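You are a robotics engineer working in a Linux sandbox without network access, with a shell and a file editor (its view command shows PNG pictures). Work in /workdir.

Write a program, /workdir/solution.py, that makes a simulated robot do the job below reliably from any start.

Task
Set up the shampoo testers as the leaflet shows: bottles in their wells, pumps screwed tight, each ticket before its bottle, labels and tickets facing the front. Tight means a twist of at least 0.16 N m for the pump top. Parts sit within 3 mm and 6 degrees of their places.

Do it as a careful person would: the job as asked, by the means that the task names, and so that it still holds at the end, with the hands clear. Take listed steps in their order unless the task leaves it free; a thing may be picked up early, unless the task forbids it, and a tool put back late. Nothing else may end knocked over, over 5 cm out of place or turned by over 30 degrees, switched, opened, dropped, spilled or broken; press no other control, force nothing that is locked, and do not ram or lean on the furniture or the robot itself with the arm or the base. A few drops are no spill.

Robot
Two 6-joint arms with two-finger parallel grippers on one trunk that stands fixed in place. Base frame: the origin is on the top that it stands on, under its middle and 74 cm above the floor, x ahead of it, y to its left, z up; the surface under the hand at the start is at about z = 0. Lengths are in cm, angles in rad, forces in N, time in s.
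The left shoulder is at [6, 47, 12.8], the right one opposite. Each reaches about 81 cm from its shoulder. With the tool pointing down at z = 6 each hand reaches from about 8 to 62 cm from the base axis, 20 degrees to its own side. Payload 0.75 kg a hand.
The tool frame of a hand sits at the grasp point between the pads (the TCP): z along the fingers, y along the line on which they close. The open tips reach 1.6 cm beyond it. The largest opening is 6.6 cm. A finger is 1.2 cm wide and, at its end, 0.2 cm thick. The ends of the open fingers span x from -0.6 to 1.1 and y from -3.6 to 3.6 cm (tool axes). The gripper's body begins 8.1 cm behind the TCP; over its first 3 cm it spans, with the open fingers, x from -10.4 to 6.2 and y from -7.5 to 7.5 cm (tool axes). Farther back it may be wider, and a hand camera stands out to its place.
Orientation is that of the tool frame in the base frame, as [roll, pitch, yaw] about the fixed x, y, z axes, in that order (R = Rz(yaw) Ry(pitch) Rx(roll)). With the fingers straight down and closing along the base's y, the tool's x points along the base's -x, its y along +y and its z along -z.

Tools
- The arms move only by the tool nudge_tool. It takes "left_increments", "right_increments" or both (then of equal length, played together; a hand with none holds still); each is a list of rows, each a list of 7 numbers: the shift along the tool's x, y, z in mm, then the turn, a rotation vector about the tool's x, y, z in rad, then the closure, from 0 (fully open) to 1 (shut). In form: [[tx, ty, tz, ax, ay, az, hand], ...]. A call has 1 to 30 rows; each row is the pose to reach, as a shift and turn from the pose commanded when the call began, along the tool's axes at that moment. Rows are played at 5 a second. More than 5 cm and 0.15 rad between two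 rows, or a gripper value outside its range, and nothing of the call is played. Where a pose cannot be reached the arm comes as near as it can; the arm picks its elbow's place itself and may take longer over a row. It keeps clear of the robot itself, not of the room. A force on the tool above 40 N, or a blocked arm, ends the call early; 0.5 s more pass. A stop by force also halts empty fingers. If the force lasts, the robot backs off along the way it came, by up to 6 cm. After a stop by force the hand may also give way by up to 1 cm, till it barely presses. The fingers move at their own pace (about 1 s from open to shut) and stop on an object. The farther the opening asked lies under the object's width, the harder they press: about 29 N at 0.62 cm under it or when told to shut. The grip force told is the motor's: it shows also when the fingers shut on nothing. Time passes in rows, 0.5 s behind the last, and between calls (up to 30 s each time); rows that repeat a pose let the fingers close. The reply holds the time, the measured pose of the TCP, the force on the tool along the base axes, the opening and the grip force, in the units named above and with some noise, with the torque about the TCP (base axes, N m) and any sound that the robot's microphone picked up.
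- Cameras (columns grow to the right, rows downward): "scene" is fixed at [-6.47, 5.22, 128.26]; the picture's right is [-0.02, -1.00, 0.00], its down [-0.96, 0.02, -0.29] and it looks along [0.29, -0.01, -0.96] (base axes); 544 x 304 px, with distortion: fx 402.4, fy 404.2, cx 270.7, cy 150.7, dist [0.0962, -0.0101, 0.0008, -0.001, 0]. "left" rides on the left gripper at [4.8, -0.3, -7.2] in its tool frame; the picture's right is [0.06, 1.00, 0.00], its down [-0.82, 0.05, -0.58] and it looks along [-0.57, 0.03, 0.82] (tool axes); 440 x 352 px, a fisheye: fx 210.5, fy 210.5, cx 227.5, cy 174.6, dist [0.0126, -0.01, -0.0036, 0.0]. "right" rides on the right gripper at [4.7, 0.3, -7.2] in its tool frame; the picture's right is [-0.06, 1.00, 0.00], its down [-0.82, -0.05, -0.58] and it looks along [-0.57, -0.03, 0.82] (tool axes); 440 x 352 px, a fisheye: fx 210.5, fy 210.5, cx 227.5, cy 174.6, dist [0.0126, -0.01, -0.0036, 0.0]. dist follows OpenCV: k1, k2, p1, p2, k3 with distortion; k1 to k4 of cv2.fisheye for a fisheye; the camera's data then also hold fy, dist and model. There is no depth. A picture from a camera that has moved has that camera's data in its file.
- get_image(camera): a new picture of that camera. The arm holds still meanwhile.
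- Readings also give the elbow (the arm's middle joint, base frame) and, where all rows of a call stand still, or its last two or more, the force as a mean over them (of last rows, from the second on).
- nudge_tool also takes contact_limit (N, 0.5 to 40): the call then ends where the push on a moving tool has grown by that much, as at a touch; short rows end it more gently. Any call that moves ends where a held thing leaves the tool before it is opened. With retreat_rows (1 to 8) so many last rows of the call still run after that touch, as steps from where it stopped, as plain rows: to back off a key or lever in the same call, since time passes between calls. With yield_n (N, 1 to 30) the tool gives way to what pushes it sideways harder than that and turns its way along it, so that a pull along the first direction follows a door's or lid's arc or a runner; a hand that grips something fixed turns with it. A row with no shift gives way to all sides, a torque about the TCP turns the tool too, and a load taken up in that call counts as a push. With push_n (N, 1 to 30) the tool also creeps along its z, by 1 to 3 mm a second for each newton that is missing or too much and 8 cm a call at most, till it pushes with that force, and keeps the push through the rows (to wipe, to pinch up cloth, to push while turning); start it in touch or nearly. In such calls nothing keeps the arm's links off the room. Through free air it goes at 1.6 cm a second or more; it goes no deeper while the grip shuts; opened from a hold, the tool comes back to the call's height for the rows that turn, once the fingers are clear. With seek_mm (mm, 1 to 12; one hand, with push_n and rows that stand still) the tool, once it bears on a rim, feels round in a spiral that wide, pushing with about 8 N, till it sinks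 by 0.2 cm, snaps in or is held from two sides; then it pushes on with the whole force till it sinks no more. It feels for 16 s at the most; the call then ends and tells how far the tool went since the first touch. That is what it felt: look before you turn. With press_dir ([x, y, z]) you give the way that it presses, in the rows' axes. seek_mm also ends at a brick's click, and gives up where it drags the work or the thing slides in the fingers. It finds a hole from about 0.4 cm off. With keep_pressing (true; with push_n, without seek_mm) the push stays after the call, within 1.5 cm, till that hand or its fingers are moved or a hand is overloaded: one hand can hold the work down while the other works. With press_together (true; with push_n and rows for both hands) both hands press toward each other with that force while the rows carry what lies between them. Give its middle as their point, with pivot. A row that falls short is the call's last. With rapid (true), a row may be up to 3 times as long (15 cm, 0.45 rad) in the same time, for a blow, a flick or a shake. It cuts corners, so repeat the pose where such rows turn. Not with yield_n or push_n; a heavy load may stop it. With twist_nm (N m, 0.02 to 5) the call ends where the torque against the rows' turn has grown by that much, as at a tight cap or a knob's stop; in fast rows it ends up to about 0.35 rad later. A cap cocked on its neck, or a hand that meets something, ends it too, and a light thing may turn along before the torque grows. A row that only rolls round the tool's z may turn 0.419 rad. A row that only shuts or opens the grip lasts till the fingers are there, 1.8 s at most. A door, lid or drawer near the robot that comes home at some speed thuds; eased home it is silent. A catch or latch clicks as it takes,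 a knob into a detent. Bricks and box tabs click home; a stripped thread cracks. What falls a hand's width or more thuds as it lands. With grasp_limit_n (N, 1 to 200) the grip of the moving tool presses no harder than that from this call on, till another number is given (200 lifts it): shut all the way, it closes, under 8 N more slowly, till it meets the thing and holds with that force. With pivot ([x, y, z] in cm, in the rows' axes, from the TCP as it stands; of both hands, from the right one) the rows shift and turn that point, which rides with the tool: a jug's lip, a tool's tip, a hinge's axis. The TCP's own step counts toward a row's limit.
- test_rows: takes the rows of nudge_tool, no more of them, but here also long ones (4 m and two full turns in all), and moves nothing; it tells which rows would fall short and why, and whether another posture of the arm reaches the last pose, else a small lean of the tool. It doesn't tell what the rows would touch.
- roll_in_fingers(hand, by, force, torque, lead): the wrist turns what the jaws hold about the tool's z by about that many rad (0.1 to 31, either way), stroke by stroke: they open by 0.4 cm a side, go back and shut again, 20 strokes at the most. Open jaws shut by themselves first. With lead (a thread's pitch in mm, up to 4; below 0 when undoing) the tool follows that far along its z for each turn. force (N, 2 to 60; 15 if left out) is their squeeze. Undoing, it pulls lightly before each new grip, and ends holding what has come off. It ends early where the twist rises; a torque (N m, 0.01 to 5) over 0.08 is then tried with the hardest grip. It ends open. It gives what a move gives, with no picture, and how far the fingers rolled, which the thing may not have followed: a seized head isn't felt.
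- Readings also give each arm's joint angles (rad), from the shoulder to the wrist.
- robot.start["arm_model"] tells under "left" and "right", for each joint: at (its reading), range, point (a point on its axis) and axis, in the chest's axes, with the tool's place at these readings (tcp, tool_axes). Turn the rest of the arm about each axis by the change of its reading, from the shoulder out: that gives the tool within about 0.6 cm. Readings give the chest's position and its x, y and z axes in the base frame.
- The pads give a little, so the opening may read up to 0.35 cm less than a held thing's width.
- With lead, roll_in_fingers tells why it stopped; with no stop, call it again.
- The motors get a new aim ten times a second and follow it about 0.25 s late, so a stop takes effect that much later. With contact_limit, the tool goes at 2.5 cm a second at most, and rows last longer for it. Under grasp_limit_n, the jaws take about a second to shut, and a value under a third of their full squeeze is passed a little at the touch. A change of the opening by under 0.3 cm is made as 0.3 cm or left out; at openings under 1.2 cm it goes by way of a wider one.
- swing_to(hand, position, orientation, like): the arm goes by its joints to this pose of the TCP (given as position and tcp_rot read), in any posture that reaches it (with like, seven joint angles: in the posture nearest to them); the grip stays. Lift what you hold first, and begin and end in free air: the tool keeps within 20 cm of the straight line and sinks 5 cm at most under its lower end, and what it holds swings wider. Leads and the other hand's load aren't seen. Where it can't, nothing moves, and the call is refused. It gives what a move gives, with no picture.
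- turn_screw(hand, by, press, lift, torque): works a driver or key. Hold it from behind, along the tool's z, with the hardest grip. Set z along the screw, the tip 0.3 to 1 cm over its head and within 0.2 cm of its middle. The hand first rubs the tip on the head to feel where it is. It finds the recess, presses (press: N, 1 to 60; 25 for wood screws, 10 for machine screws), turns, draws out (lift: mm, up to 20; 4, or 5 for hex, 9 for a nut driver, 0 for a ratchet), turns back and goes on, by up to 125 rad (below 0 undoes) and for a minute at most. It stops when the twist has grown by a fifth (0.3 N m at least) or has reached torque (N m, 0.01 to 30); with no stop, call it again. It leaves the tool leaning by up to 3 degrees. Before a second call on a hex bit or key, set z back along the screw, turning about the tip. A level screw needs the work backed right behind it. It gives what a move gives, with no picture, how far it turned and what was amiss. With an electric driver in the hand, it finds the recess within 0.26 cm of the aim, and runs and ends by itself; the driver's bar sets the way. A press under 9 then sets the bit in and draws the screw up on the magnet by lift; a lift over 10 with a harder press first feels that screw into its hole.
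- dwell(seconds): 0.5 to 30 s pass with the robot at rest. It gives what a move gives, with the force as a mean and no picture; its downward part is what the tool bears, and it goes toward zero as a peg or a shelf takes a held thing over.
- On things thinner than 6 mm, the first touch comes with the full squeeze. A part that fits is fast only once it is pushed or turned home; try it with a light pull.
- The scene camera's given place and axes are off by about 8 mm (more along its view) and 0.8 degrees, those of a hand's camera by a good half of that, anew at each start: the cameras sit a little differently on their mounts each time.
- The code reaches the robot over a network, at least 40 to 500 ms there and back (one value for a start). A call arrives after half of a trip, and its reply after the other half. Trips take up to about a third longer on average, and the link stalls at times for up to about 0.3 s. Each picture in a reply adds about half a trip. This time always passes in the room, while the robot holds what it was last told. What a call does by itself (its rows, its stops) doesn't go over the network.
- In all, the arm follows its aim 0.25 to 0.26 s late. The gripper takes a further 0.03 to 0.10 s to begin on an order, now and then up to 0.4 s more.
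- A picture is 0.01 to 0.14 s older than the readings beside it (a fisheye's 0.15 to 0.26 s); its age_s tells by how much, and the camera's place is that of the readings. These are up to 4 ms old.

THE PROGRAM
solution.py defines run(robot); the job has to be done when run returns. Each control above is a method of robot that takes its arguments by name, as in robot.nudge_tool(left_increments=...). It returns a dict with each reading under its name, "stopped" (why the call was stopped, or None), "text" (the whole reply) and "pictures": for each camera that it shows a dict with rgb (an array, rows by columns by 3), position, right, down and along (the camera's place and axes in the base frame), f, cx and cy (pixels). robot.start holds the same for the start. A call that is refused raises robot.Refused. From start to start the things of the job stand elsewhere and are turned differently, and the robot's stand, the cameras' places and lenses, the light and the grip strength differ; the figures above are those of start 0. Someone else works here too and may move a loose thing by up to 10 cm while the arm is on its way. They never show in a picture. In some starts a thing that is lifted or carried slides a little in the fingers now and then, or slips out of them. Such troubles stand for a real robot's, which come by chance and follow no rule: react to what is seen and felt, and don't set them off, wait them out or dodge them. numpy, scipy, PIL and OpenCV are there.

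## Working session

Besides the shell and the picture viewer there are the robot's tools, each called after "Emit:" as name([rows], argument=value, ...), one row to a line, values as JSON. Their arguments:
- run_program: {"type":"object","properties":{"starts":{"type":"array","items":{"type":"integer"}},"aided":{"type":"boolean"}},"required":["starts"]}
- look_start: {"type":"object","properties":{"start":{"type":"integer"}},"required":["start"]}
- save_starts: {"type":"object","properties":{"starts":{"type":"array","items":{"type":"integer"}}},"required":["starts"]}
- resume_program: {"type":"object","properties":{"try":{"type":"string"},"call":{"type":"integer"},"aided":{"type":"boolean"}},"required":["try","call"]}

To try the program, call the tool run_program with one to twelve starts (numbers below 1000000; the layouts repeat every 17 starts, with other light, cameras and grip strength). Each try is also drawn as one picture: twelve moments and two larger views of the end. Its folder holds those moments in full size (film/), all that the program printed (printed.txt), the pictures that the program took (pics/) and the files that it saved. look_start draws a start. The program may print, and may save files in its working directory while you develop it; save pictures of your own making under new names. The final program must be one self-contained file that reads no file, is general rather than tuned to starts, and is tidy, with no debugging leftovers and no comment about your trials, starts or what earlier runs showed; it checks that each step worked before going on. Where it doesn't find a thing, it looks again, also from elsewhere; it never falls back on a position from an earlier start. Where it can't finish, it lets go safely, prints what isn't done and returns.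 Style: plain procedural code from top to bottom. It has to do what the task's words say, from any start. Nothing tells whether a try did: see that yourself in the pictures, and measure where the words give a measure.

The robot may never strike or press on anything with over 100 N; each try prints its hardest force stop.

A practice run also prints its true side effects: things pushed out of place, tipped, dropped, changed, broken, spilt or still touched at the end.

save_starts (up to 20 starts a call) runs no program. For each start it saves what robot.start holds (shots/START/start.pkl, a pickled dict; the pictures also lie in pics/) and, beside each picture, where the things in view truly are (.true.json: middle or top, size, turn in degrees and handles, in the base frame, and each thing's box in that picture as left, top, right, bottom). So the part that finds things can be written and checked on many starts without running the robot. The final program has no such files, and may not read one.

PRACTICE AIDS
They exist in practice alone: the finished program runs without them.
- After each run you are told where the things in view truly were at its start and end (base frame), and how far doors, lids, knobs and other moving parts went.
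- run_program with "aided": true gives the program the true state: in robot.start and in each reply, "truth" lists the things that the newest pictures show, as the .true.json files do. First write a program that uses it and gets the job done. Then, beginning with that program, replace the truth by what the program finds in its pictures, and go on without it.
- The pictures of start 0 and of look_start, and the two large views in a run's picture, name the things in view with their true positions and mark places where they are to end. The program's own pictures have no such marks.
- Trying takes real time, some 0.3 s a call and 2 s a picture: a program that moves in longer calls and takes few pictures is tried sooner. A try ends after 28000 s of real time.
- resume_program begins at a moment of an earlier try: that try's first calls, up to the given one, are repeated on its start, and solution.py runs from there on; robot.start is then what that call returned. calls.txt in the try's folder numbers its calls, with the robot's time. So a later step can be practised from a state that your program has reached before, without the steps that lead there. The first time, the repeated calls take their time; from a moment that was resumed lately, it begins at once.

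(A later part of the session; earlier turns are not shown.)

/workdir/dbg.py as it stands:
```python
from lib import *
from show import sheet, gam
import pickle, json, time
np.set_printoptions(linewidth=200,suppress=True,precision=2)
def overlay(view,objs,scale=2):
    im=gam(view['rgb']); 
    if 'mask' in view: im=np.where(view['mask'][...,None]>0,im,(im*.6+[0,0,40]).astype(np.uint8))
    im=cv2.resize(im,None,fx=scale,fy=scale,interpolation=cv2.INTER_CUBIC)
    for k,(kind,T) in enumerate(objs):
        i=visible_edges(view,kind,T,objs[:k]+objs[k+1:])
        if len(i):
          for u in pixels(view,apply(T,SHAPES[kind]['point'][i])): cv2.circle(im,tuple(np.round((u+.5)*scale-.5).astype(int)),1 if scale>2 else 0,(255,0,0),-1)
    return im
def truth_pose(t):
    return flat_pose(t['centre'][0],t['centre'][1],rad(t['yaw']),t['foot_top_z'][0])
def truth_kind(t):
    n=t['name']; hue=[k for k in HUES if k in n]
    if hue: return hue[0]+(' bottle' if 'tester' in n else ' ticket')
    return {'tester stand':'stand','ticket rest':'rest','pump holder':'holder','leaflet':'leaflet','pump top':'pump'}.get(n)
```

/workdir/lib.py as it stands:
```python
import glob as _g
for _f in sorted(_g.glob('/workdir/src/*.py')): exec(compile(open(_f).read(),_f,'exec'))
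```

```bash
cd /workdir && cp tmp/sol_full.py solution.py && cat solution.py && wc -l src/*.py harness.py
```

```text
import sys; sys.path.insert(0,'/workdir')
import harness, lib
def run(robot):
    harness.main(robot, lib.run)
   92 src/a_geo.py
  145 src/b_shapes.py
   82 src/c_arm.py
  157 src/d_belief.py
  265 src/e_match.py
  164 src/f_room.py
  158 src/g_move.py
  170 src/h_plan.py
  125 src/i_find.py
  175 src/j_things.py
  170 src/k_look.py
  187 src/l_handle.py
  131 src/m_screw.py
   33 src/z_run.py
  148 harness.py
 2202 total
```

```bash
cd /workdir && cat src/a_geo.py src/b_shapes.py src/c_arm.py
```

```text
from itertools import permutations

import cv2
import numpy as np
from scipy.spatial.transform import Rotation

inv = np.linalg.inv
norm = np.linalg.norm
rad = np.radians


# ---------------------------------------------------------------- poses

def rx(a):
    c, s = np.cos(a), np.sin(a)
    return np.array([[1, 0, 0], [0, c, -s], [0, s, c]])


def ry(a):
    c, s = np.cos(a), np.sin(a)
    return np.array([[c, 0, s], [0, 1, 0], [-s, 0, c]])


def rz(a):
    c, s = np.cos(a), np.sin(a)
    return np.array([[c, -s, 0], [s, c, 0], [0, 0, 1]])


def pose(R=np.eye(3), p=(0, 0, 0)):
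    T = np.eye(4)
    T[:3, :3], T[:3, 3] = R, p
    return T


def shift(x=0, y=0, z=0):
    return pose(p=(x, y, z))


def flat_pose(x, y, yaw, z=0):
    return pose(rz(yaw), (x, y, z))


def apply(T, points):
    return np.asarray(points, float) @ T[:3, :3].T + T[:3, 3]


def turn(vector):
    return cv2.Rodrigues(np.asarray(vector, float))[0]


def turn_of(R):
    return Rotation.from_matrix(R[:3, :3]).as_rotvec()


def yaw_of(T):
    return np.arctan2(T[1, 0], T[0, 0])


def wrap(a):
    return (a + np.pi) % (2 * np.pi) - np.pi


def unit(v):
    return v / (norm(v, axis=-1, keepdims=True) + 1e-12)


def step_pose(v):
    """The pose for six numbers: a shift and a rotation vector."""
    return pose(turn(v[3:]), v[:3])


def pose_step(T):
    return np.r_[T[:3, 3], turn_of(T)]


def adjoint(T):
    """Turns a small step in the frame T into one in the base frame."""
    A = np.zeros((6, 6))
    A[:3, :3] = A[3:, 3:] = T[:3, :3]
    A[:3, 3:] = np.cross(T[:3, 3], T[:3, :3].T).T
    return A


def between(A, B, s):
    return pose(A[:3, :3] @ turn(s * turn_of(A[:3, :3].T @ B[:3, :3])),
                A[:3, 3] + s * (B[:3, 3] - A[:3, 3]))


def apart(A, B):
    """Distance and angle between two poses."""
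    cos = (np.trace(A[:3, :3].T @ B[:3, :3]) - 1) / 2
    return norm(A[:3, 3] - B[:3, 3]), np.arccos(np.clip(cos, -1, 1))


# ---------------------------------------------------------------- shapes (cm)
# A shape is a set of convex solids and of outlines marked on their faces. Each edge carries
# the change of colour that is met on crossing it inwards. The front of a thing is its -y.

LIGHTER = np.ones(3) / 3
DARKER = -LIGHTER
WHITER = LIGHTER + [1, 0, -1]
HUES = {'fig': np.array([.4, -1, .6]), 'olive': np.array([-.2, 1, -.8]),
        'almond': np.array([.8, 0, -.8])}

STAND_TOP, WELL_PITCH, WELL_Y, SLOT_Y = 3.4, 9.5, 1.75, -4.65
WELL_FLOOR, SLOT_FLOOR = 0.8, 1.6
BOTTLE_TOP, TICKET_TOP, COLLAR_RADIUS, TUBE_TIP = 10.5, 5.2, 1.58, -8.2
REST_PITCH, REST_FLOOR = 7.5, 0.5


def ring(hx, hy, r, z, x=0, y=0, n=6):
    """Corners of a level rectangle of these half sizes, rounded with the radius r."""
    angle = (np.arange(4)[:, None] + (np.arange(n) + .5) / n).ravel() * np.pi / 2
    sx, sy = np.repeat([1, -1, -1, 1], n), np.repeat([1, 1, -1, -1], n)
    return np.c_[x + sx * (hx - r) + r * np.cos(angle), y + sy * (hy - r) + r * np.sin(angle),
                 np.full(4 * n, z)]


def circle(r, z, x=0, y=0):
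    return ring(r, r, r, z, x, y)


def rectangle(hx, hy, z, x=0, y=0):
    return ring(hx, hy, 0, z, x, y, 1)


def edge_samples(a, b, face1, face2, inward, contrast, marked, spacing):
    length = norm(b - a, axis=1)
    count = np.maximum(1, np.round(length / spacing)).astype(int)
    i = np.repeat(np.arange(len(a)), count)
    along = (np.arange(len(i)) - (np.cumsum(count) - count)[i] + .5) / count[i]
    return dict(point=a[i] + (b - a)[i] * along[:, None], tangent=unit(b - a)[i],
                face1=face1[i], face2=face2[i], inward=inward[i], length=(length / count)[i],
                contrast=np.tile(contrast, (len(i), 1)), marked=np.full(len(i), marked))


def solid(rings, contrast, T=np.eye(4), spacing=0.3):
    """A convex solid through a stack of rings."""
    def rows(*arrays):
        return np.concatenate([a.reshape(-1, 3) for a in arrays])

    V = apply(T, np.array(rings))
    W = np.roll(V, -1, 1)
    sides = unit(np.cross(W[1:] - V[:-1], V[1:] - W[:-1]))
    cap = np.tile(T[:3, 2], (1, V.shape[1], 1))
    faces = np.concatenate([-cap, sides, cap])
    face1, face2 = rows(faces[:-1], np.roll(sides, 1, 1)), rows(faces[1:], sides)
    normals = rows(sides, -T[:3, 2], T[:3, 2])
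    corners = rows(np.array(rings))
    low, high = corners.min(0), corners.max(0)
    rounding = (high[:2].sum() - corners[:, :2].sum(1).max()) / (2 - np.sqrt(2))
    return dict(edges=edge_samples(rows(V, V[:-1]), rows(W, V[1:]), face1, face2,
                                   -unit(face1 + face2), contrast, False, spacing),
                planes=np.c_[normals, (rows(V) @ normals.T).max(0)],
                box=(T @ shift(*(low + high) / 2), (high - low) / 2, rounding))


def block(hx, hy, bottom, top, contrast, x=0, y=0, spacing=0.4):
    return solid([rectangle(hx, hy, z, x, y) for z in (bottom, top)], contrast, spacing=spacing)


def marking(outline, contrast, T=np.eye(4), spacing=0.3):
    """An outline on a face, such as the rim of a hole or of a label."""
    V = apply(T, outline)
    W = np.roll(V, -1, 0)
    face = np.tile(T[:3, 2], (len(V), 1))
    return dict(edges=edge_samples(V, W, face, face, unit(np.cross(face, W - V)), contrast,
                                   True, spacing))


def rim(r, z, inward):
    """The end of a round part, which shows wherever the part's side does."""
    V = circle(r, z)
    W = np.roll(V, -1, 0)
    face = unit((V + W) * [1, 1, 0])
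    return dict(edges=edge_samples(V, W, face, face, np.tile([0, 0, inward], (len(V), 1)), LIGHTER,
                                   True, .3))


def shape(parts):
    out = {key: np.concatenate([p['edges'][key] for p in parts]) for key in parts[0]['edges']}
    out['solids'] = [p['planes'] for p in parts if 'planes' in p]
    out['boxes'] = [p['box'] for p in parts if 'box' in p]
    out['middle'] = (out['point'].min(0) + out['point'].max(0)) / 2
    out['radius'] = norm(out['point'] - out['middle'], axis=1).max()
    return out


def front_face(y):
    return pose(rx(np.pi / 2), (0, y, 0))


LEAFLET_FACE = pose(rx(rad(62)), (0, -9.65, 0))


def make_shapes():
    places = (-1, 0, 1)
    shapes = {
        'stand': shape(
            [block(14.5, 6.2, 0, STAND_TOP, DARKER)]
            + [marking(rectangle(2.36, 2.36, STAND_TOP, k * WELL_PITCH, WELL_Y), DARKER)
               for k in places]
            + [marking(rectangle(3.16, .24, STAND_TOP, k * WELL_PITCH, SLOT_Y), DARKER)
               for k in places]),
        'rest': shape([block(12, 1.97, 0, 2.2, HUES['almond'])]),
        'holder': shape(
            [block(4, 11.4, 0, .4, WHITER), block(2.2, 11.4, 9.4, 9.8, WHITER)]
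            + [block(2.2, .2, .4, 9.4, WHITER, y=y) for y in (-11.2, 11.2)]
            + [marking(circle(.6, 9.8, y=k * 7.55), DARKER) for k in places]),
        'leaflet': shape([solid([rectangle(21, 15, z, y=15) for z in (-.2, 0)], WHITER,
                                LEAFLET_FACE, spacing=1)])}
    axis = [solid([circle(.13, TUBE_TIP), circle(.22, -8.05), circle(.22, -1.9)], WHITER),
            solid([circle(.22, -2.05), circle(.36, -1.89), circle(.48, -1.6), circle(.48, .05)], WHITER),
            solid([circle(COLLAR_RADIUS, 0), circle(COLLAR_RADIUS, 1.8), circle(1.48, 1.9)], WHITER),
            solid([circle(1.15, 2.24), circle(1.15, 3.13), circle(.95, 3.3)], WHITER)]
    nozzle = [solid([ring(.33, .33, .15, z, n=3) for z in (1, 2.9)], WHITER,
                    pose(rx(np.pi / 2), (0, 0, 2.9)))]
    details = [marking(circle(1.15, 0), DARKER, pose(rx(np.pi))), rim(COLLAR_RADIUS, 0, 1),
               rim(1.56, 1.86, -1), rim(1.15, 2.24, 1)]
    shapes.update({'pump': shape(axis + nozzle + details), 'pump axis': shape(axis),
                   'nozzle': shape(nozzle)})
    for name, hue in HUES.items():
        bottle = [solid([ring(2.05, 2.05, .95, 0), ring(2.16, 2.16, 1.05, .25),
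                         ring(2.16, 2.16, 1.05, 8.45), ring(2.06, 2.06, 1.01, 8.71),
                         ring(1.2, 1.2, 1.15, 9.65)], hue),
                  solid([circle(1.01, 9.4), circle(1.01, BOTTLE_TOP)], hue),
                  marking(circle(.77, BOTTLE_TOP), DARKER),
                  marking(rectangle(1.37, 2.75, 0, y=5.65), -hue, front_face(-2.17))]
        ticket = [block(3, .15, 0, TICKET_TOP, hue, spacing=.2),
                  *[marking([[x, -.15, TICKET_TOP], [x, .15, TICKET_TOP]], LIGHTER) for x in (-3, 3)],
                  marking(rectangle(2.35, 1.03, 0, y=3.48), -hue, front_face(-.16))]
        shapes[name + ' bottle'], shapes[name + ' body'] = shape(bottle), shape(bottle[:-1])
        shapes[name + ' ticket'], shapes[name + ' card'] = shape(ticket), shape(ticket[:-1])
    return shapes


SHAPES = make_shapes()


# ---------------------------------------------------------------- the arms' geometry
# Joints: waist, shoulder, elbow, forearm roll, wrist pitch, wrist roll. The left arm mirrors
# the right one. Only postures with the elbow up and a positive wrist pitch are used.

MIRROR = {'left': -1, 'right': 1}
OTHER = {'left': 'right', 'right': 'left'}
SHOULDER = {'left': np.array([6, 47, 12.8]), 'right': np.array([6, -47, 12.8])}
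UPPER_ARM, FOREARM, WRIST_TO_TCP, ELBOW_KINK = 30.594, 30.0, 19.98, 0.1974
JOINT_LOW = np.array([-1.0, -1.6, 0.38, -2.75, 0.22, -2.8])
JOINT_HIGH = np.array([2.2, 1.15, 2.95, 2.75, 2.1, 2.8])
FULL_OPENING = 6.6
DOWN = ry(np.pi)

# A finger from tip to root: z, half width along x, thickness along y.
FINGER = np.array([[1.6, .55, .25], [-1, 1.35, 1.3], [-4.3, 2.7, 2.45], [-5.6, 2.7, 2.6],
                   [-8, 2, 2.6]])
# Spheres (x, y, z, radius) that fill a finger, and the rest of the hand.
FINGER_SPHERES = np.array([[s * x, y, z, r] for s in (-1, 1) for x, y, z, r in [
    (.4, .12, 1.45, .17), (.48, .25, .85, .28), (.55, .42, .15, .42), (.68, .62, -.8, .62),
    (.95, .85, -2, .85), (1.3, 1.15, -3.5, 1.12), (1.5, 1.35, -5.2, 1.28), (.9, 1.4, -7, 1.3)]])
HAND_SPHERES = np.array(
    [[x, y, -9.1, 1.5] for x in (-.8, .8) for y in np.linspace(-6.3, 6.3, 7)]
    + [[5.2, 0, -7.7, 1.3], [3.3, 0, -8.7, .8], [-1, 0, -11.5, 3.5], [-6, 0, -12.5, 2],
       [-10.4, 0, -11.7, 3.3], [0, 0, -15.5, 4.8], [0, 0, -20, 5.2]])


def links(side, q):
    """The tool's pose, the joints' axes and a point on each axis."""
    m = MIRROR[side]
    waist = rz(m * q[0])
    elbow = SHOULDER[side] + UPPER_ARM * waist @ ry(q[1] + ELBOW_KINK)[:, 2]
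    forearm = waist @ ry(q[1] + q[2])
    wrist = elbow + FOREARM * forearm[:, 2]
    rolled = forearm @ rz(m * q[3])
    R = rolled @ ry(q[4]) @ rz(m * q[5])
    axes = np.array([[0, 0, m], waist[:, 1], waist[:, 1], m * forearm[:, 2], rolled[:, 1],
                     m * R[:, 2]])
    points = np.array([SHOULDER[side], SHOULDER[side], elbow, wrist, wrist, wrist])
    return pose(R, wrist + WRIST_TO_TCP * R[:, 2]), axes, points


def forward(side, q):
    return links(side, q)[0]


def inverse(side, T):
    """The joint angles for a pose of the tool; not-a-number where it is out of reach."""
    m = MIRROR[side]
    wrist = T[:3, 3] - WRIST_TO_TCP * T[:3, 2] - SHOULDER[side]
    cos = (wrist @ wrist - UPPER_ARM ** 2 - FOREARM ** 2) / (2 * UPPER_ARM * FOREARM)
    if abs(cos) > 1:
        return np.full(6, np.nan)
    bend, waist = np.arccos(cos), np.arctan2(wrist[1], wrist[0])
    lean = (np.arctan2(np.hypot(wrist[0], wrist[1]), wrist[2])
            - np.arctan2(FOREARM * np.sin(bend), UPPER_ARM + FOREARM * cos))
    M = (rz(waist) @ ry(lean + bend)).T @ T[:3, :3]
    return np.array([m * waist, lean - ELBOW_KINK, bend + ELBOW_KINK,
                     m * np.arctan2(M[1, 2], M[0, 2]), np.arccos(np.clip(M[2, 2], -1, 1)),
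                     m * np.arctan2(M[2, 1], -M[2, 0])])


def joint_room(q):
    """How far the nearest joint is from the end of its range; below 0 if out of reach."""
    return -1 if np.isnan(q[0]) else np.minimum(q - JOINT_LOW, JOINT_HIGH - q).min()


def hand_spheres(T, opening):
    """Spheres that fill the fingers and the rest of the hand, in this order."""
    finger = FINGER_SPHERES + [0, opening / 2, 0, 0]
    hand = np.concatenate([finger, finger * [1, -1, 1, 1], HAND_SPHERES])
    hand[:, :3] = apply(T, hand[:, :3])
    return hand


def arm_spheres(side, q, opening):
    T, _, points = links(side, q)
    along = np.arange(5)[:, None] / 5
    arm = np.concatenate([points[k] + along * (points[k + 1] - points[k]) for k in (2, 1)])
    radii = [6.5, 5, 3.5, 3.5, 4, 7, 4, 4, 4, 4.5]
    return np.concatenate([hand_spheres(T, opening), np.column_stack([arm, radii])])
```

```bash
cd /workdir && cat src/d_belief.py src/e_match.py
```

```text
# ---------------------------------------------------------------- what the robot believes
# Hands, cameras and things form a tree of poses, kept up to date by one Kalman filter. It also
# learns how far the joints' readings and the cameras' mounts are off.

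nodes = {}
belief = {}
FIXED = 1e-4


def spread(shift_cm, turn_deg):
    """A covariance from standard deviations, given as one value or one for each axis."""
    return np.diag(np.r_[np.ones(3) * shift_cm, np.ones(3) * rad(turn_deg)] ** 2)


def loose_on_top(name_or_pose, shift_cm, turn_deg):
    """The covariance, in its own frame, of a thing that may slide and turn on a level top."""
    T = place(name_or_pose) if isinstance(name_or_pose, str) else name_or_pose
    A = adjoint(pose(T[:3, :3].T))
    return A @ spread((shift_cm, shift_cm, FIXED), (FIXED, FIXED, turn_deg)) @ A.T


def add_node(name, T, covariance, parent=None, kind=None):
    if name not in nodes:
        first = len(belief['P'])
        belief['P'] = np.pad(belief['P'], (0, 6))
        nodes[name] = dict(slot=slice(first, first + 6))
    node, P = nodes[name], belief['P']
    node.update(T=T, parent=parent, kind=kind)
    P[node['slot']], P[:, node['slot']] = 0, 0
    P[node['slot'], node['slot']] = covariance


def forget(name):
    if name in nodes:
        nodes[name]['kind'] = None


def things():
    return [name for name, node in nodes.items() if node['kind']]


def true_joints(side):
    node = nodes[side + ' arm']
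    return node['read'] + node['offsets']


def place(name):
    """The pose in the base frame."""
    if name is None:
        return np.eye(4)
    node = nodes[name]
    if 'offsets' in node:
        return forward(node['side'], true_joints(node['side']))
    return place(node['parent']) @ node['T']


def relative(name, to):
    return inv(place(to)) @ place(name)


def sensitivity(name):
    """How the pose in the base frame follows each number of the filter."""
    if name is None:
        return np.zeros((6, len(belief['P'])))
    node = nodes[name]
    S = sensitivity(node['parent'])
    if 'offsets' in node:
        _, axes, points = links(node['side'], true_joints(node['side']))
        S[:, node['slot']] = np.c_[np.cross(points, axes), axes].T
    else:
        S[:, node['slot']] = adjoint(place(name))
    return S


def relative_sensitivity(name, to):
    return inv(adjoint(place(name))) @ (sensitivity(name) - sensitivity(to))


def uncertainty(name, to=None):
    B = relative_sensitivity(name, to)
    return B @ belief['P'] @ B.T + 1e-12 * np.eye(6)


def loosen(name, covariance):
    slot = nodes[name]['slot']
    belief['P'][slot, slot] += covariance


def attach(name, parent, covariance):
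    """From now on the thing moves with this parent."""
    node, F = nodes[name], np.eye(len(belief['P']))
    F[node['slot']] = relative_sensitivity(name, parent)
    node.update(T=relative(name, parent), parent=parent)
    belief['P'] = F @ belief['P'] @ F.T
    loosen(name, covariance)


def accept(name, to, T, covariance):
    """Takes in a better pose T of one node in the frame of another, with its covariance."""
    B, before = relative_sensitivity(name, to), uncertainty(name, to)
    gain = belief['P'] @ B.T @ inv(before)
    for _ in range(3):
        change = gain @ pose_step(inv(relative(name, to)) @ T)
        for node in nodes.values():
            if 'offsets' in node:
                node['offsets'] = node['offsets'] + change[node['slot']]
            else:
                node['T'] = node['T'] @ step_pose(change[node['slot']])
    P = belief['P'] - gain @ (before - covariance) @ gain.T
    belief['P'] = (P + P.T) / 2


HAND_PLAY = spread(0.05, 0.12)


def reading(reply, side):
    R = Rotation.from_euler('xyz', reply[side + '_tcp_rot']).as_matrix()
    return pose(R, reply[side + '_position'])


def take_readings(reply):
    """Notes where the hands are now; a hand's own small play is new after a longer move."""
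    belief['reply'] = reply
    for side in MIRROR:
        arm, hand, P = nodes[side + ' arm'], nodes[side], belief['P']
        before = place(side)
        joints = inverse(side, reading(reply, side))
        if np.isnan(joints[0]):
            joints = np.delete(reply[side + '_joint angles'], 2)
        arm.update(read=joints, opening=reply[side + '_opening'])
        distance, angle = apart(before, place(side))
        keep = 0.95 * np.exp(-distance / 8 - angle / 0.4)
        hand['T'] = step_pose(keep * pose_step(hand['T']))
        P[hand['slot']] *= keep
        P[:, hand['slot']] *= keep
        loosen(side, (1 - keep ** 2) * HAND_PLAY)


def camera_pose(picture):
    axes = np.array([picture['right'], picture['down'], picture['along']]).T
    return pose(Rotation.from_matrix(axes).as_matrix(), picture['position'])


def begin_belief(start):
    nodes.clear()
    belief.update(P=np.zeros((0, 0)), clutter=[], random=np.random.default_rng(0))
    add_node('scene camera', camera_pose(start['pictures']['scene']), spread((.8, .8, 1.5), .8))
    for side in MIRROR:
        add_node(side + ' arm', None, np.diag(rad([.8, .5, .6, 2.2, 1.8, 2.6]) ** 2))
        nodes[side + ' arm'].update(side=side, offsets=np.zeros(6),
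                                    read=np.delete(start[side + '_joint angles'], 2))
        add_node(side, np.eye(4), HAND_PLAY, side + ' arm')
        mount = inv(reading(start, side)) @ camera_pose(start['pictures'][side])
        add_node(side + ' camera', mount, spread((.3, .3, .7), .4), side)
    take_readings(start)


# ---------------------------------------------------------------- matching shapes to pictures

def project(view, X):
    """Pixels of points that are given in the camera's frame."""
    x, y, z, k = X[..., 0], X[..., 1], X[..., 2], view['dist']
    if view['model'] == 'fisheye':
        r = np.hypot(x, y) + 1e-9
        t = np.arctan2(r, z)
        s = np.minimum(t, 1.5) ** 2
        scale = t * (1 + s * (k[0] + s * (k[1] + s * (k[2] + s * k[3])))) / r
        u, v = x * scale, y * scale
    else:
        a, b = x / np.maximum(z, 1e-3), y / np.maximum(z, 1e-3)
        s = np.minimum(a * a + b * b, 2)
        scale = 1 + s * (k[0] + s * (k[1] + s * k[4]))
        u = a * scale + 2 * k[2] * a * b + k[3] * (s + 2 * a * a)
        v = b * scale + k[2] * (s + 2 * b * b) + 2 * k[3] * a * b
    uv = np.stack([view['cx'] + view['f'] * u, view['cy'] + view['fy'] * v], -1)
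    return np.clip(uv, -2000, 2000).astype(np.float32)


def pixels(view, points):
    return project(view, apply(inv(view['pose']), points))


def sample(image, uv, how=cv2.INTER_LINEAR):
    if uv.ndim == 2:
        return sample(image, uv[None], how)[0]
    return cv2.remap(image, uv.astype(np.float32), None, how)


def free_pixels(view, camera):
    """Marks the pixels that show neither the lens's rim nor the robot."""
    mask = np.ones(view['rgb'].shape[:2], np.uint8)
    if view['model'] == 'fisheye':
        rows, columns = np.indices(mask.shape)
        mask[np.hypot(columns - view['cx'], rows - view['cy']) > 1.08 * view['f']] = 0
    for side in MIRROR:
        opening = nodes[side + ' arm']['opening']
        if side == camera:
            z = np.linspace(FINGER[0, 0], FINGER[-1, 0], 25)
            width, depth = (np.interp(-z, -FINGER[:, 0], FINGER[:, k]) for k in (1, 2))
            for sign in (-1, 1):
                corners = np.array([np.c_[s * width, sign * (opening / 2 + t * depth), z]
                                    for s in (-1, 1) for t in (0, 1)])
                uv = pixels(view, apply(place(side), corners)).astype(np.int32)
                for k in range(len(z) - 1):
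                    cv2.fillConvexPoly(mask, cv2.convexHull(uv[:, k:k + 2].reshape(-1, 2)), 0)
        else:
            for sphere in arm_spheres(side, true_joints(side), opening):
                X = apply(inv(view['pose']), sphere[:3])
                if X[2] > 3:
                    size = 1.15 * view['f'] * sphere[3] / norm(X)
                    cv2.circle(mask, tuple(project(view, X).astype(int)), int(size + 1), 0, -1)
    return cv2.erode(mask, np.ones((7, 7), np.uint8), borderValue=0)


TOP_SAMPLES = np.array([[x, y, 0] for x in range(4, 54) for y in range(-42, 42)])


def make_view(picture, camera):
    """A picture made ready for matching: the top's colour is scaled to (1, 1, 1)."""
    view = dict(picture, camera=camera, pose=place(camera + ' camera'), reply=belief['reply'])
    view['mask'] = free_pixels(view, camera)
    image = picture['rgb'].astype(np.float32)
    uv = pixels(view, TOP_SAMPLES)
    seen = sample(image, uv)[sample(view['mask'], uv, cv2.INTER_NEAREST) > 0]
    if len(seen) < 100:
        seen = image[view['mask'] > 0]
    bright = seen[seen.mean(1) >= np.percentile(seen.mean(1), 30)] + 1
    cast = np.median(bright / bright.mean(1, keepdims=True), 0)
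    view['image'] = cv2.GaussianBlur(image / cast / np.median(bright.mean(1)), (0, 0), 0.7)
    soft = cv2.GaussianBlur(view['image'], (0, 0), 1.3)
    weight = (view['mask'] / 8 / (soft.mean(2) + .25))[..., None].astype(np.float32)
    view['slopes'] = [cv2.Sobel(soft, -1, *axis) * weight for axis in ((1, 0), (0, 1))]
    return view


def blocked(eye, points, kind, T):
    """Which lines of sight from the eye to the points pass through this thing."""
    form, back = SHAPES[kind], inv(T)
    eye, points = apply(back, eye), apply(back, points)
    rays = unit(points - eye)
    near = np.flatnonzero(norm(np.cross(form['middle'] - eye, rays), axis=1) < form['radius'])
    hit = np.zeros(len(points), bool)
    for planes in form['solids'] if len(near) else []:
        a = planes[:, :3] @ eye - planes[:, 3] + .02
        b = points[near] @ planes[:, :3].T - planes[:, 3] + .02
        t = a / np.where(a == b, 1e-9, a - b)
        enters = np.where((a > 0) & (b <= 0), t, 0).max(1)
        leaves = np.where((a <= 0) & (b > 0), t, 1).min(1)
        hit[near] |= (enters < leaves) & ~((a > 0) & (b > 0)).any(1)
    return hit


def visible_edges(view, kind, T, others):
    """The samples of the thing's outline and markings that this view should show."""
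    form, eye = SHAPES[kind], view['pose'][:3, 3]
    to_eye = apply(inv(T), eye) - form['point']
    sight = unit(to_eye)
    facing1, facing2 = (sight * form['face1']).sum(1), (sight * form['face2']).sum(1)
    grazing = np.minimum(norm(to_eye, axis=1) / 130, .2)
    i = np.flatnonzero(np.where(form['marked'], facing1 > grazing, facing1 * facing2 < 0))
    if len(i):
        i = i[sample(view['mask'], pixels(view, apply(T, form['point'][i])), cv2.INTER_NEAREST) > 0]
    outline = ~form['marked'][i, None]
    beside = form['point'][i] - outline * (.03 * form['inward'][i] + 40 * sight[i])
    i = i[~blocked(eye, apply(T, beside), kind, T)]
    for other in others:
        i = i[~blocked(eye, apply(T, form['point'][i]), *other)]
    return i


def edge_geometry(view, kind, T, i):
    """Pixels, inward normals, weights and Jacobians (for a step in the thing's frame)."""
    form, A = SHAPES[kind], inv(view['pose']) @ T
    points = form['point'][i]
    uv = project(view, apply(A, points))
    G = np.stack([project(view, apply(A, points + d)) - uv for d in np.eye(3) / 50], -1) * 50
    tangent = np.einsum('nij,nj->ni', G, form['tangent'][i])
    weight = np.minimum(norm(tangent, axis=1) * form['length'][i], 4) / 4
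    normal = unit(tangent)[:, ::-1] * [-1, 1]
    normal *= np.sign(np.einsum('ni,nij,nj->n', normal, G, form['inward'][i]))[:, None]
    pull = np.einsum('ni,nij->nj', normal, G)
    return uv, normal, weight, np.c_[pull, np.cross(points, pull)]


def edge_strength(slope, contrast, lenient):
    """The expected change of colour counts in full, any other by the share lenient."""
    expected = (slope * contrast).sum(-1)
    if not lenient:
        return expected
    tint = slope - slope.mean(-1, keepdims=True)
    return np.maximum(expected, lenient * (abs(slope.mean(-1)) + norm(tint, axis=-1)))


def find_edges(view, uv, normal, contrast, reach, lenient):
    """Offsets along the normals to the likeliest edges, and how clear those are (0 to 1)."""
    step = 0.5
    offsets = np.arange(-reach - 1, reach + 1.01, step)
    line = uv[:, None] + normal[:, None] * offsets[:, None]
    sideways = (normal[:, ::-1] * [-1, 1])[:, None]
    profile = sum(sample(view['image'], line + k * sideways) for k in (-1.5, 0, 1.5)) / 3
    slope = edge_strength((profile[:, 2:] - profile[:, :-2]) / (2 * step), contrast[:, None], lenient)
    peak = ((slope[:, 1:-1] >= slope[:, :-2]) & (slope[:, 1:-1] > slope[:, 2:])
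            & (sample(view['mask'], line[:, 2:-2], cv2.INTER_NEAREST) > 0))
    strength = peak * np.maximum(slope[:, 1:-1], 0) / (profile.mean(2)[:, 2:-2] + .25)
    offsets = offsets[2:-2]
    j = (strength / (strength + .06) * np.exp(-.8 * (offsets / reach) ** 2)).argmax(1)
    k = np.arange(len(j))
    a, b, c = slope[k, j], slope[k, j + 1], slope[k, j + 2]
    fraction = np.clip(.5 * (a - c) / np.minimum(a - 2 * b + c, -1e-9), -.5, .5)
    return offsets[j] + step * fraction, strength[k, j] ** 2 / (strength[k, j] ** 2 + .02 ** 2)


def edge_scores(views, kind, T, others, steps, lenient=0):
    """How well the edges fit for each of these steps away from the pose T."""
    form, total = SHAPES[kind], np.zeros(len(steps))
    turns = Rotation.from_rotvec(steps[:, 3:]).as_matrix()
    for view in views:
        i = visible_edges(view, kind, T, others)
        i = i[::1 + len(i) // 160]
        if len(i):
            _, normal, weight, _ = edge_geometry(view, kind, T, i)
            moved = form['point'][i] @ turns.transpose(0, 2, 1) + steps[:, None, :3]
            uv = project(view, apply(inv(view['pose']) @ T, moved))
            slope = sum(sample(view['slopes'][k], uv) * np.float32(normal[:, k, None]) for k in (0, 1))
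            response = edge_strength(slope, np.float32(form['contrast'][i]), lenient)
            total += response / (abs(response) + .04) @ weight
    return total


def search_widely(views, kind, T, covariance, others, tries, lenient):
    """The best of many steps drawn from the uncertainty, narrowed down round by round."""
    random = np.random.default_rng(0)
    values, vectors = np.linalg.eigh(covariance)
    root = vectors * np.sqrt(np.maximum(values, 0))
    best = np.zeros((1, 6))
    for scale in (1.2, .5, .25, .12, .06):
        draws = np.repeat(best, tries // len(best), 0)
        draws = np.r_[best, draws + scale * random.normal(size=draws.shape)]
        scores = edge_scores(views, kind, T, others, draws @ root.T, lenient)
        ranked = draws[np.argsort(.004 * abs(scores).max() * (draws ** 2).sum(1) - scores)]
        best = ranked[:1]
        for draw in ranked[:300]:
            if len(best) < 6 and norm(best - draw, axis=1).min() > .8:
                best = np.r_[best, [draw]]
        tries = max(tries // 2, 180)
    return best @ root.T


MATCH_FLOOR = spread(0.03, 0.15)


def refine(views, kind, T, covariance, others, change, lenient):
    """Draws the edges to those in the pictures, beginning with this step away from T."""
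    for reach in (4, 3, 2, 2):
        found, guess = [], T @ step_pose(change)
        for view in views:
            i = visible_edges(view, kind, guess, others)
            if len(i):
                uv, normal, weight, J = edge_geometry(view, kind, guess, i)
                found.append((J, weight) + find_edges(view, uv, normal, SHAPES[kind]['contrast'][i],
                                                      reach, lenient))
        if not found:
            return dict(quality=0, amount=0, merit=0)
        J, weight, offset, clear = (np.concatenate(column) for column in zip(*found))
        target = offset + J @ change
        for _ in range(4):
            w = weight * clear / (1 + ((target - J @ change) / (reach / 4)) ** 2)
            H = J.T @ (J * w[:, None])
            damp = np.eye(6) - H @ inv(H + inv(MATCH_FLOOR))
            after = inv(inv(covariance) + damp @ H)
            change = after @ damp @ (J.T @ (w * target))
    hits = (weight * clear) @ (abs(target - J @ change) < 1)
    return dict(T=T @ step_pose(change), covariance=(after + after.T) / 2,
                quality=hits / weight.sum(), amount=weight.sum(),
                merit=hits / (weight.sum() + 15) - .003 * change @ inv(covariance) @ change)


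def match(views, kind, T, covariance, others=(), lenient=0, candidates=1):
    """Fits a thing's pose to the views, given a guess and its covariance.

    Returns the pose, its covariance, the share of the edges that were found and their amount."""
    covariance = covariance + 1e-10 * np.eye(6)
    doubt, shown = 0, []
    for view in views:
        i = visible_edges(view, kind, T, others)
        if len(i) >= 8:
            J = edge_geometry(view, kind, T, i)[3]
            doubt = max(doubt, np.sqrt(np.einsum('ni,ij,nj->n', J, covariance, J).mean()))
            shown.append(view)
    changes = np.zeros((1, 6))
    if doubt > 1.5:
        tries = int(np.clip(200 * doubt, 400, 2400) * np.sqrt(candidates))
        changes = search_widely(shown, kind, T, covariance, others, tries, lenient)[:candidates]
    return max((refine(shown, kind, T, covariance, others, change, lenient) for change in changes),
               key=lambda fit: fit['merit'])


def surroundings(but=()):
    return [(nodes[name]['kind'], place(name)) for name in things() if name not in but]


def track(view, name, least=0.5, slack=None):
    """Matches a known thing in a new view and learns from it if it is there. Returns the fit.

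    If it fits poorly, it may have moved by as much as the covariance slack allows."""
    camera = view['camera'] + ' camera'
    view['pose'] = place(camera)
    kind, T, others = nodes[name]['kind'], place(name), surroundings([name])
    lenient = .6 * (nodes[name]['parent'] is not None or 'pump' in name)
    fit = match([view], kind, T, uncertainty(name, camera), others, lenient, 3)
    if slack is not None and fit['quality'] < .85 and fit['amount'] >= 12:
        moved = match([view], kind, T, uncertainty(name, camera) + slack, others, lenient, 6)
        if moved['merit'] > fit['merit'] + .08 and moved['quality'] > least:
            loosen(name, slack)
            fit = moved
    fit['good'] = fit['quality'] >= least and fit['amount'] >= 12
    if fit['good']:
        accept(name, camera, inv(view['pose']) @ fit['T'], fit['covariance'])
        view['pose'] = place(camera)
    return fit
```

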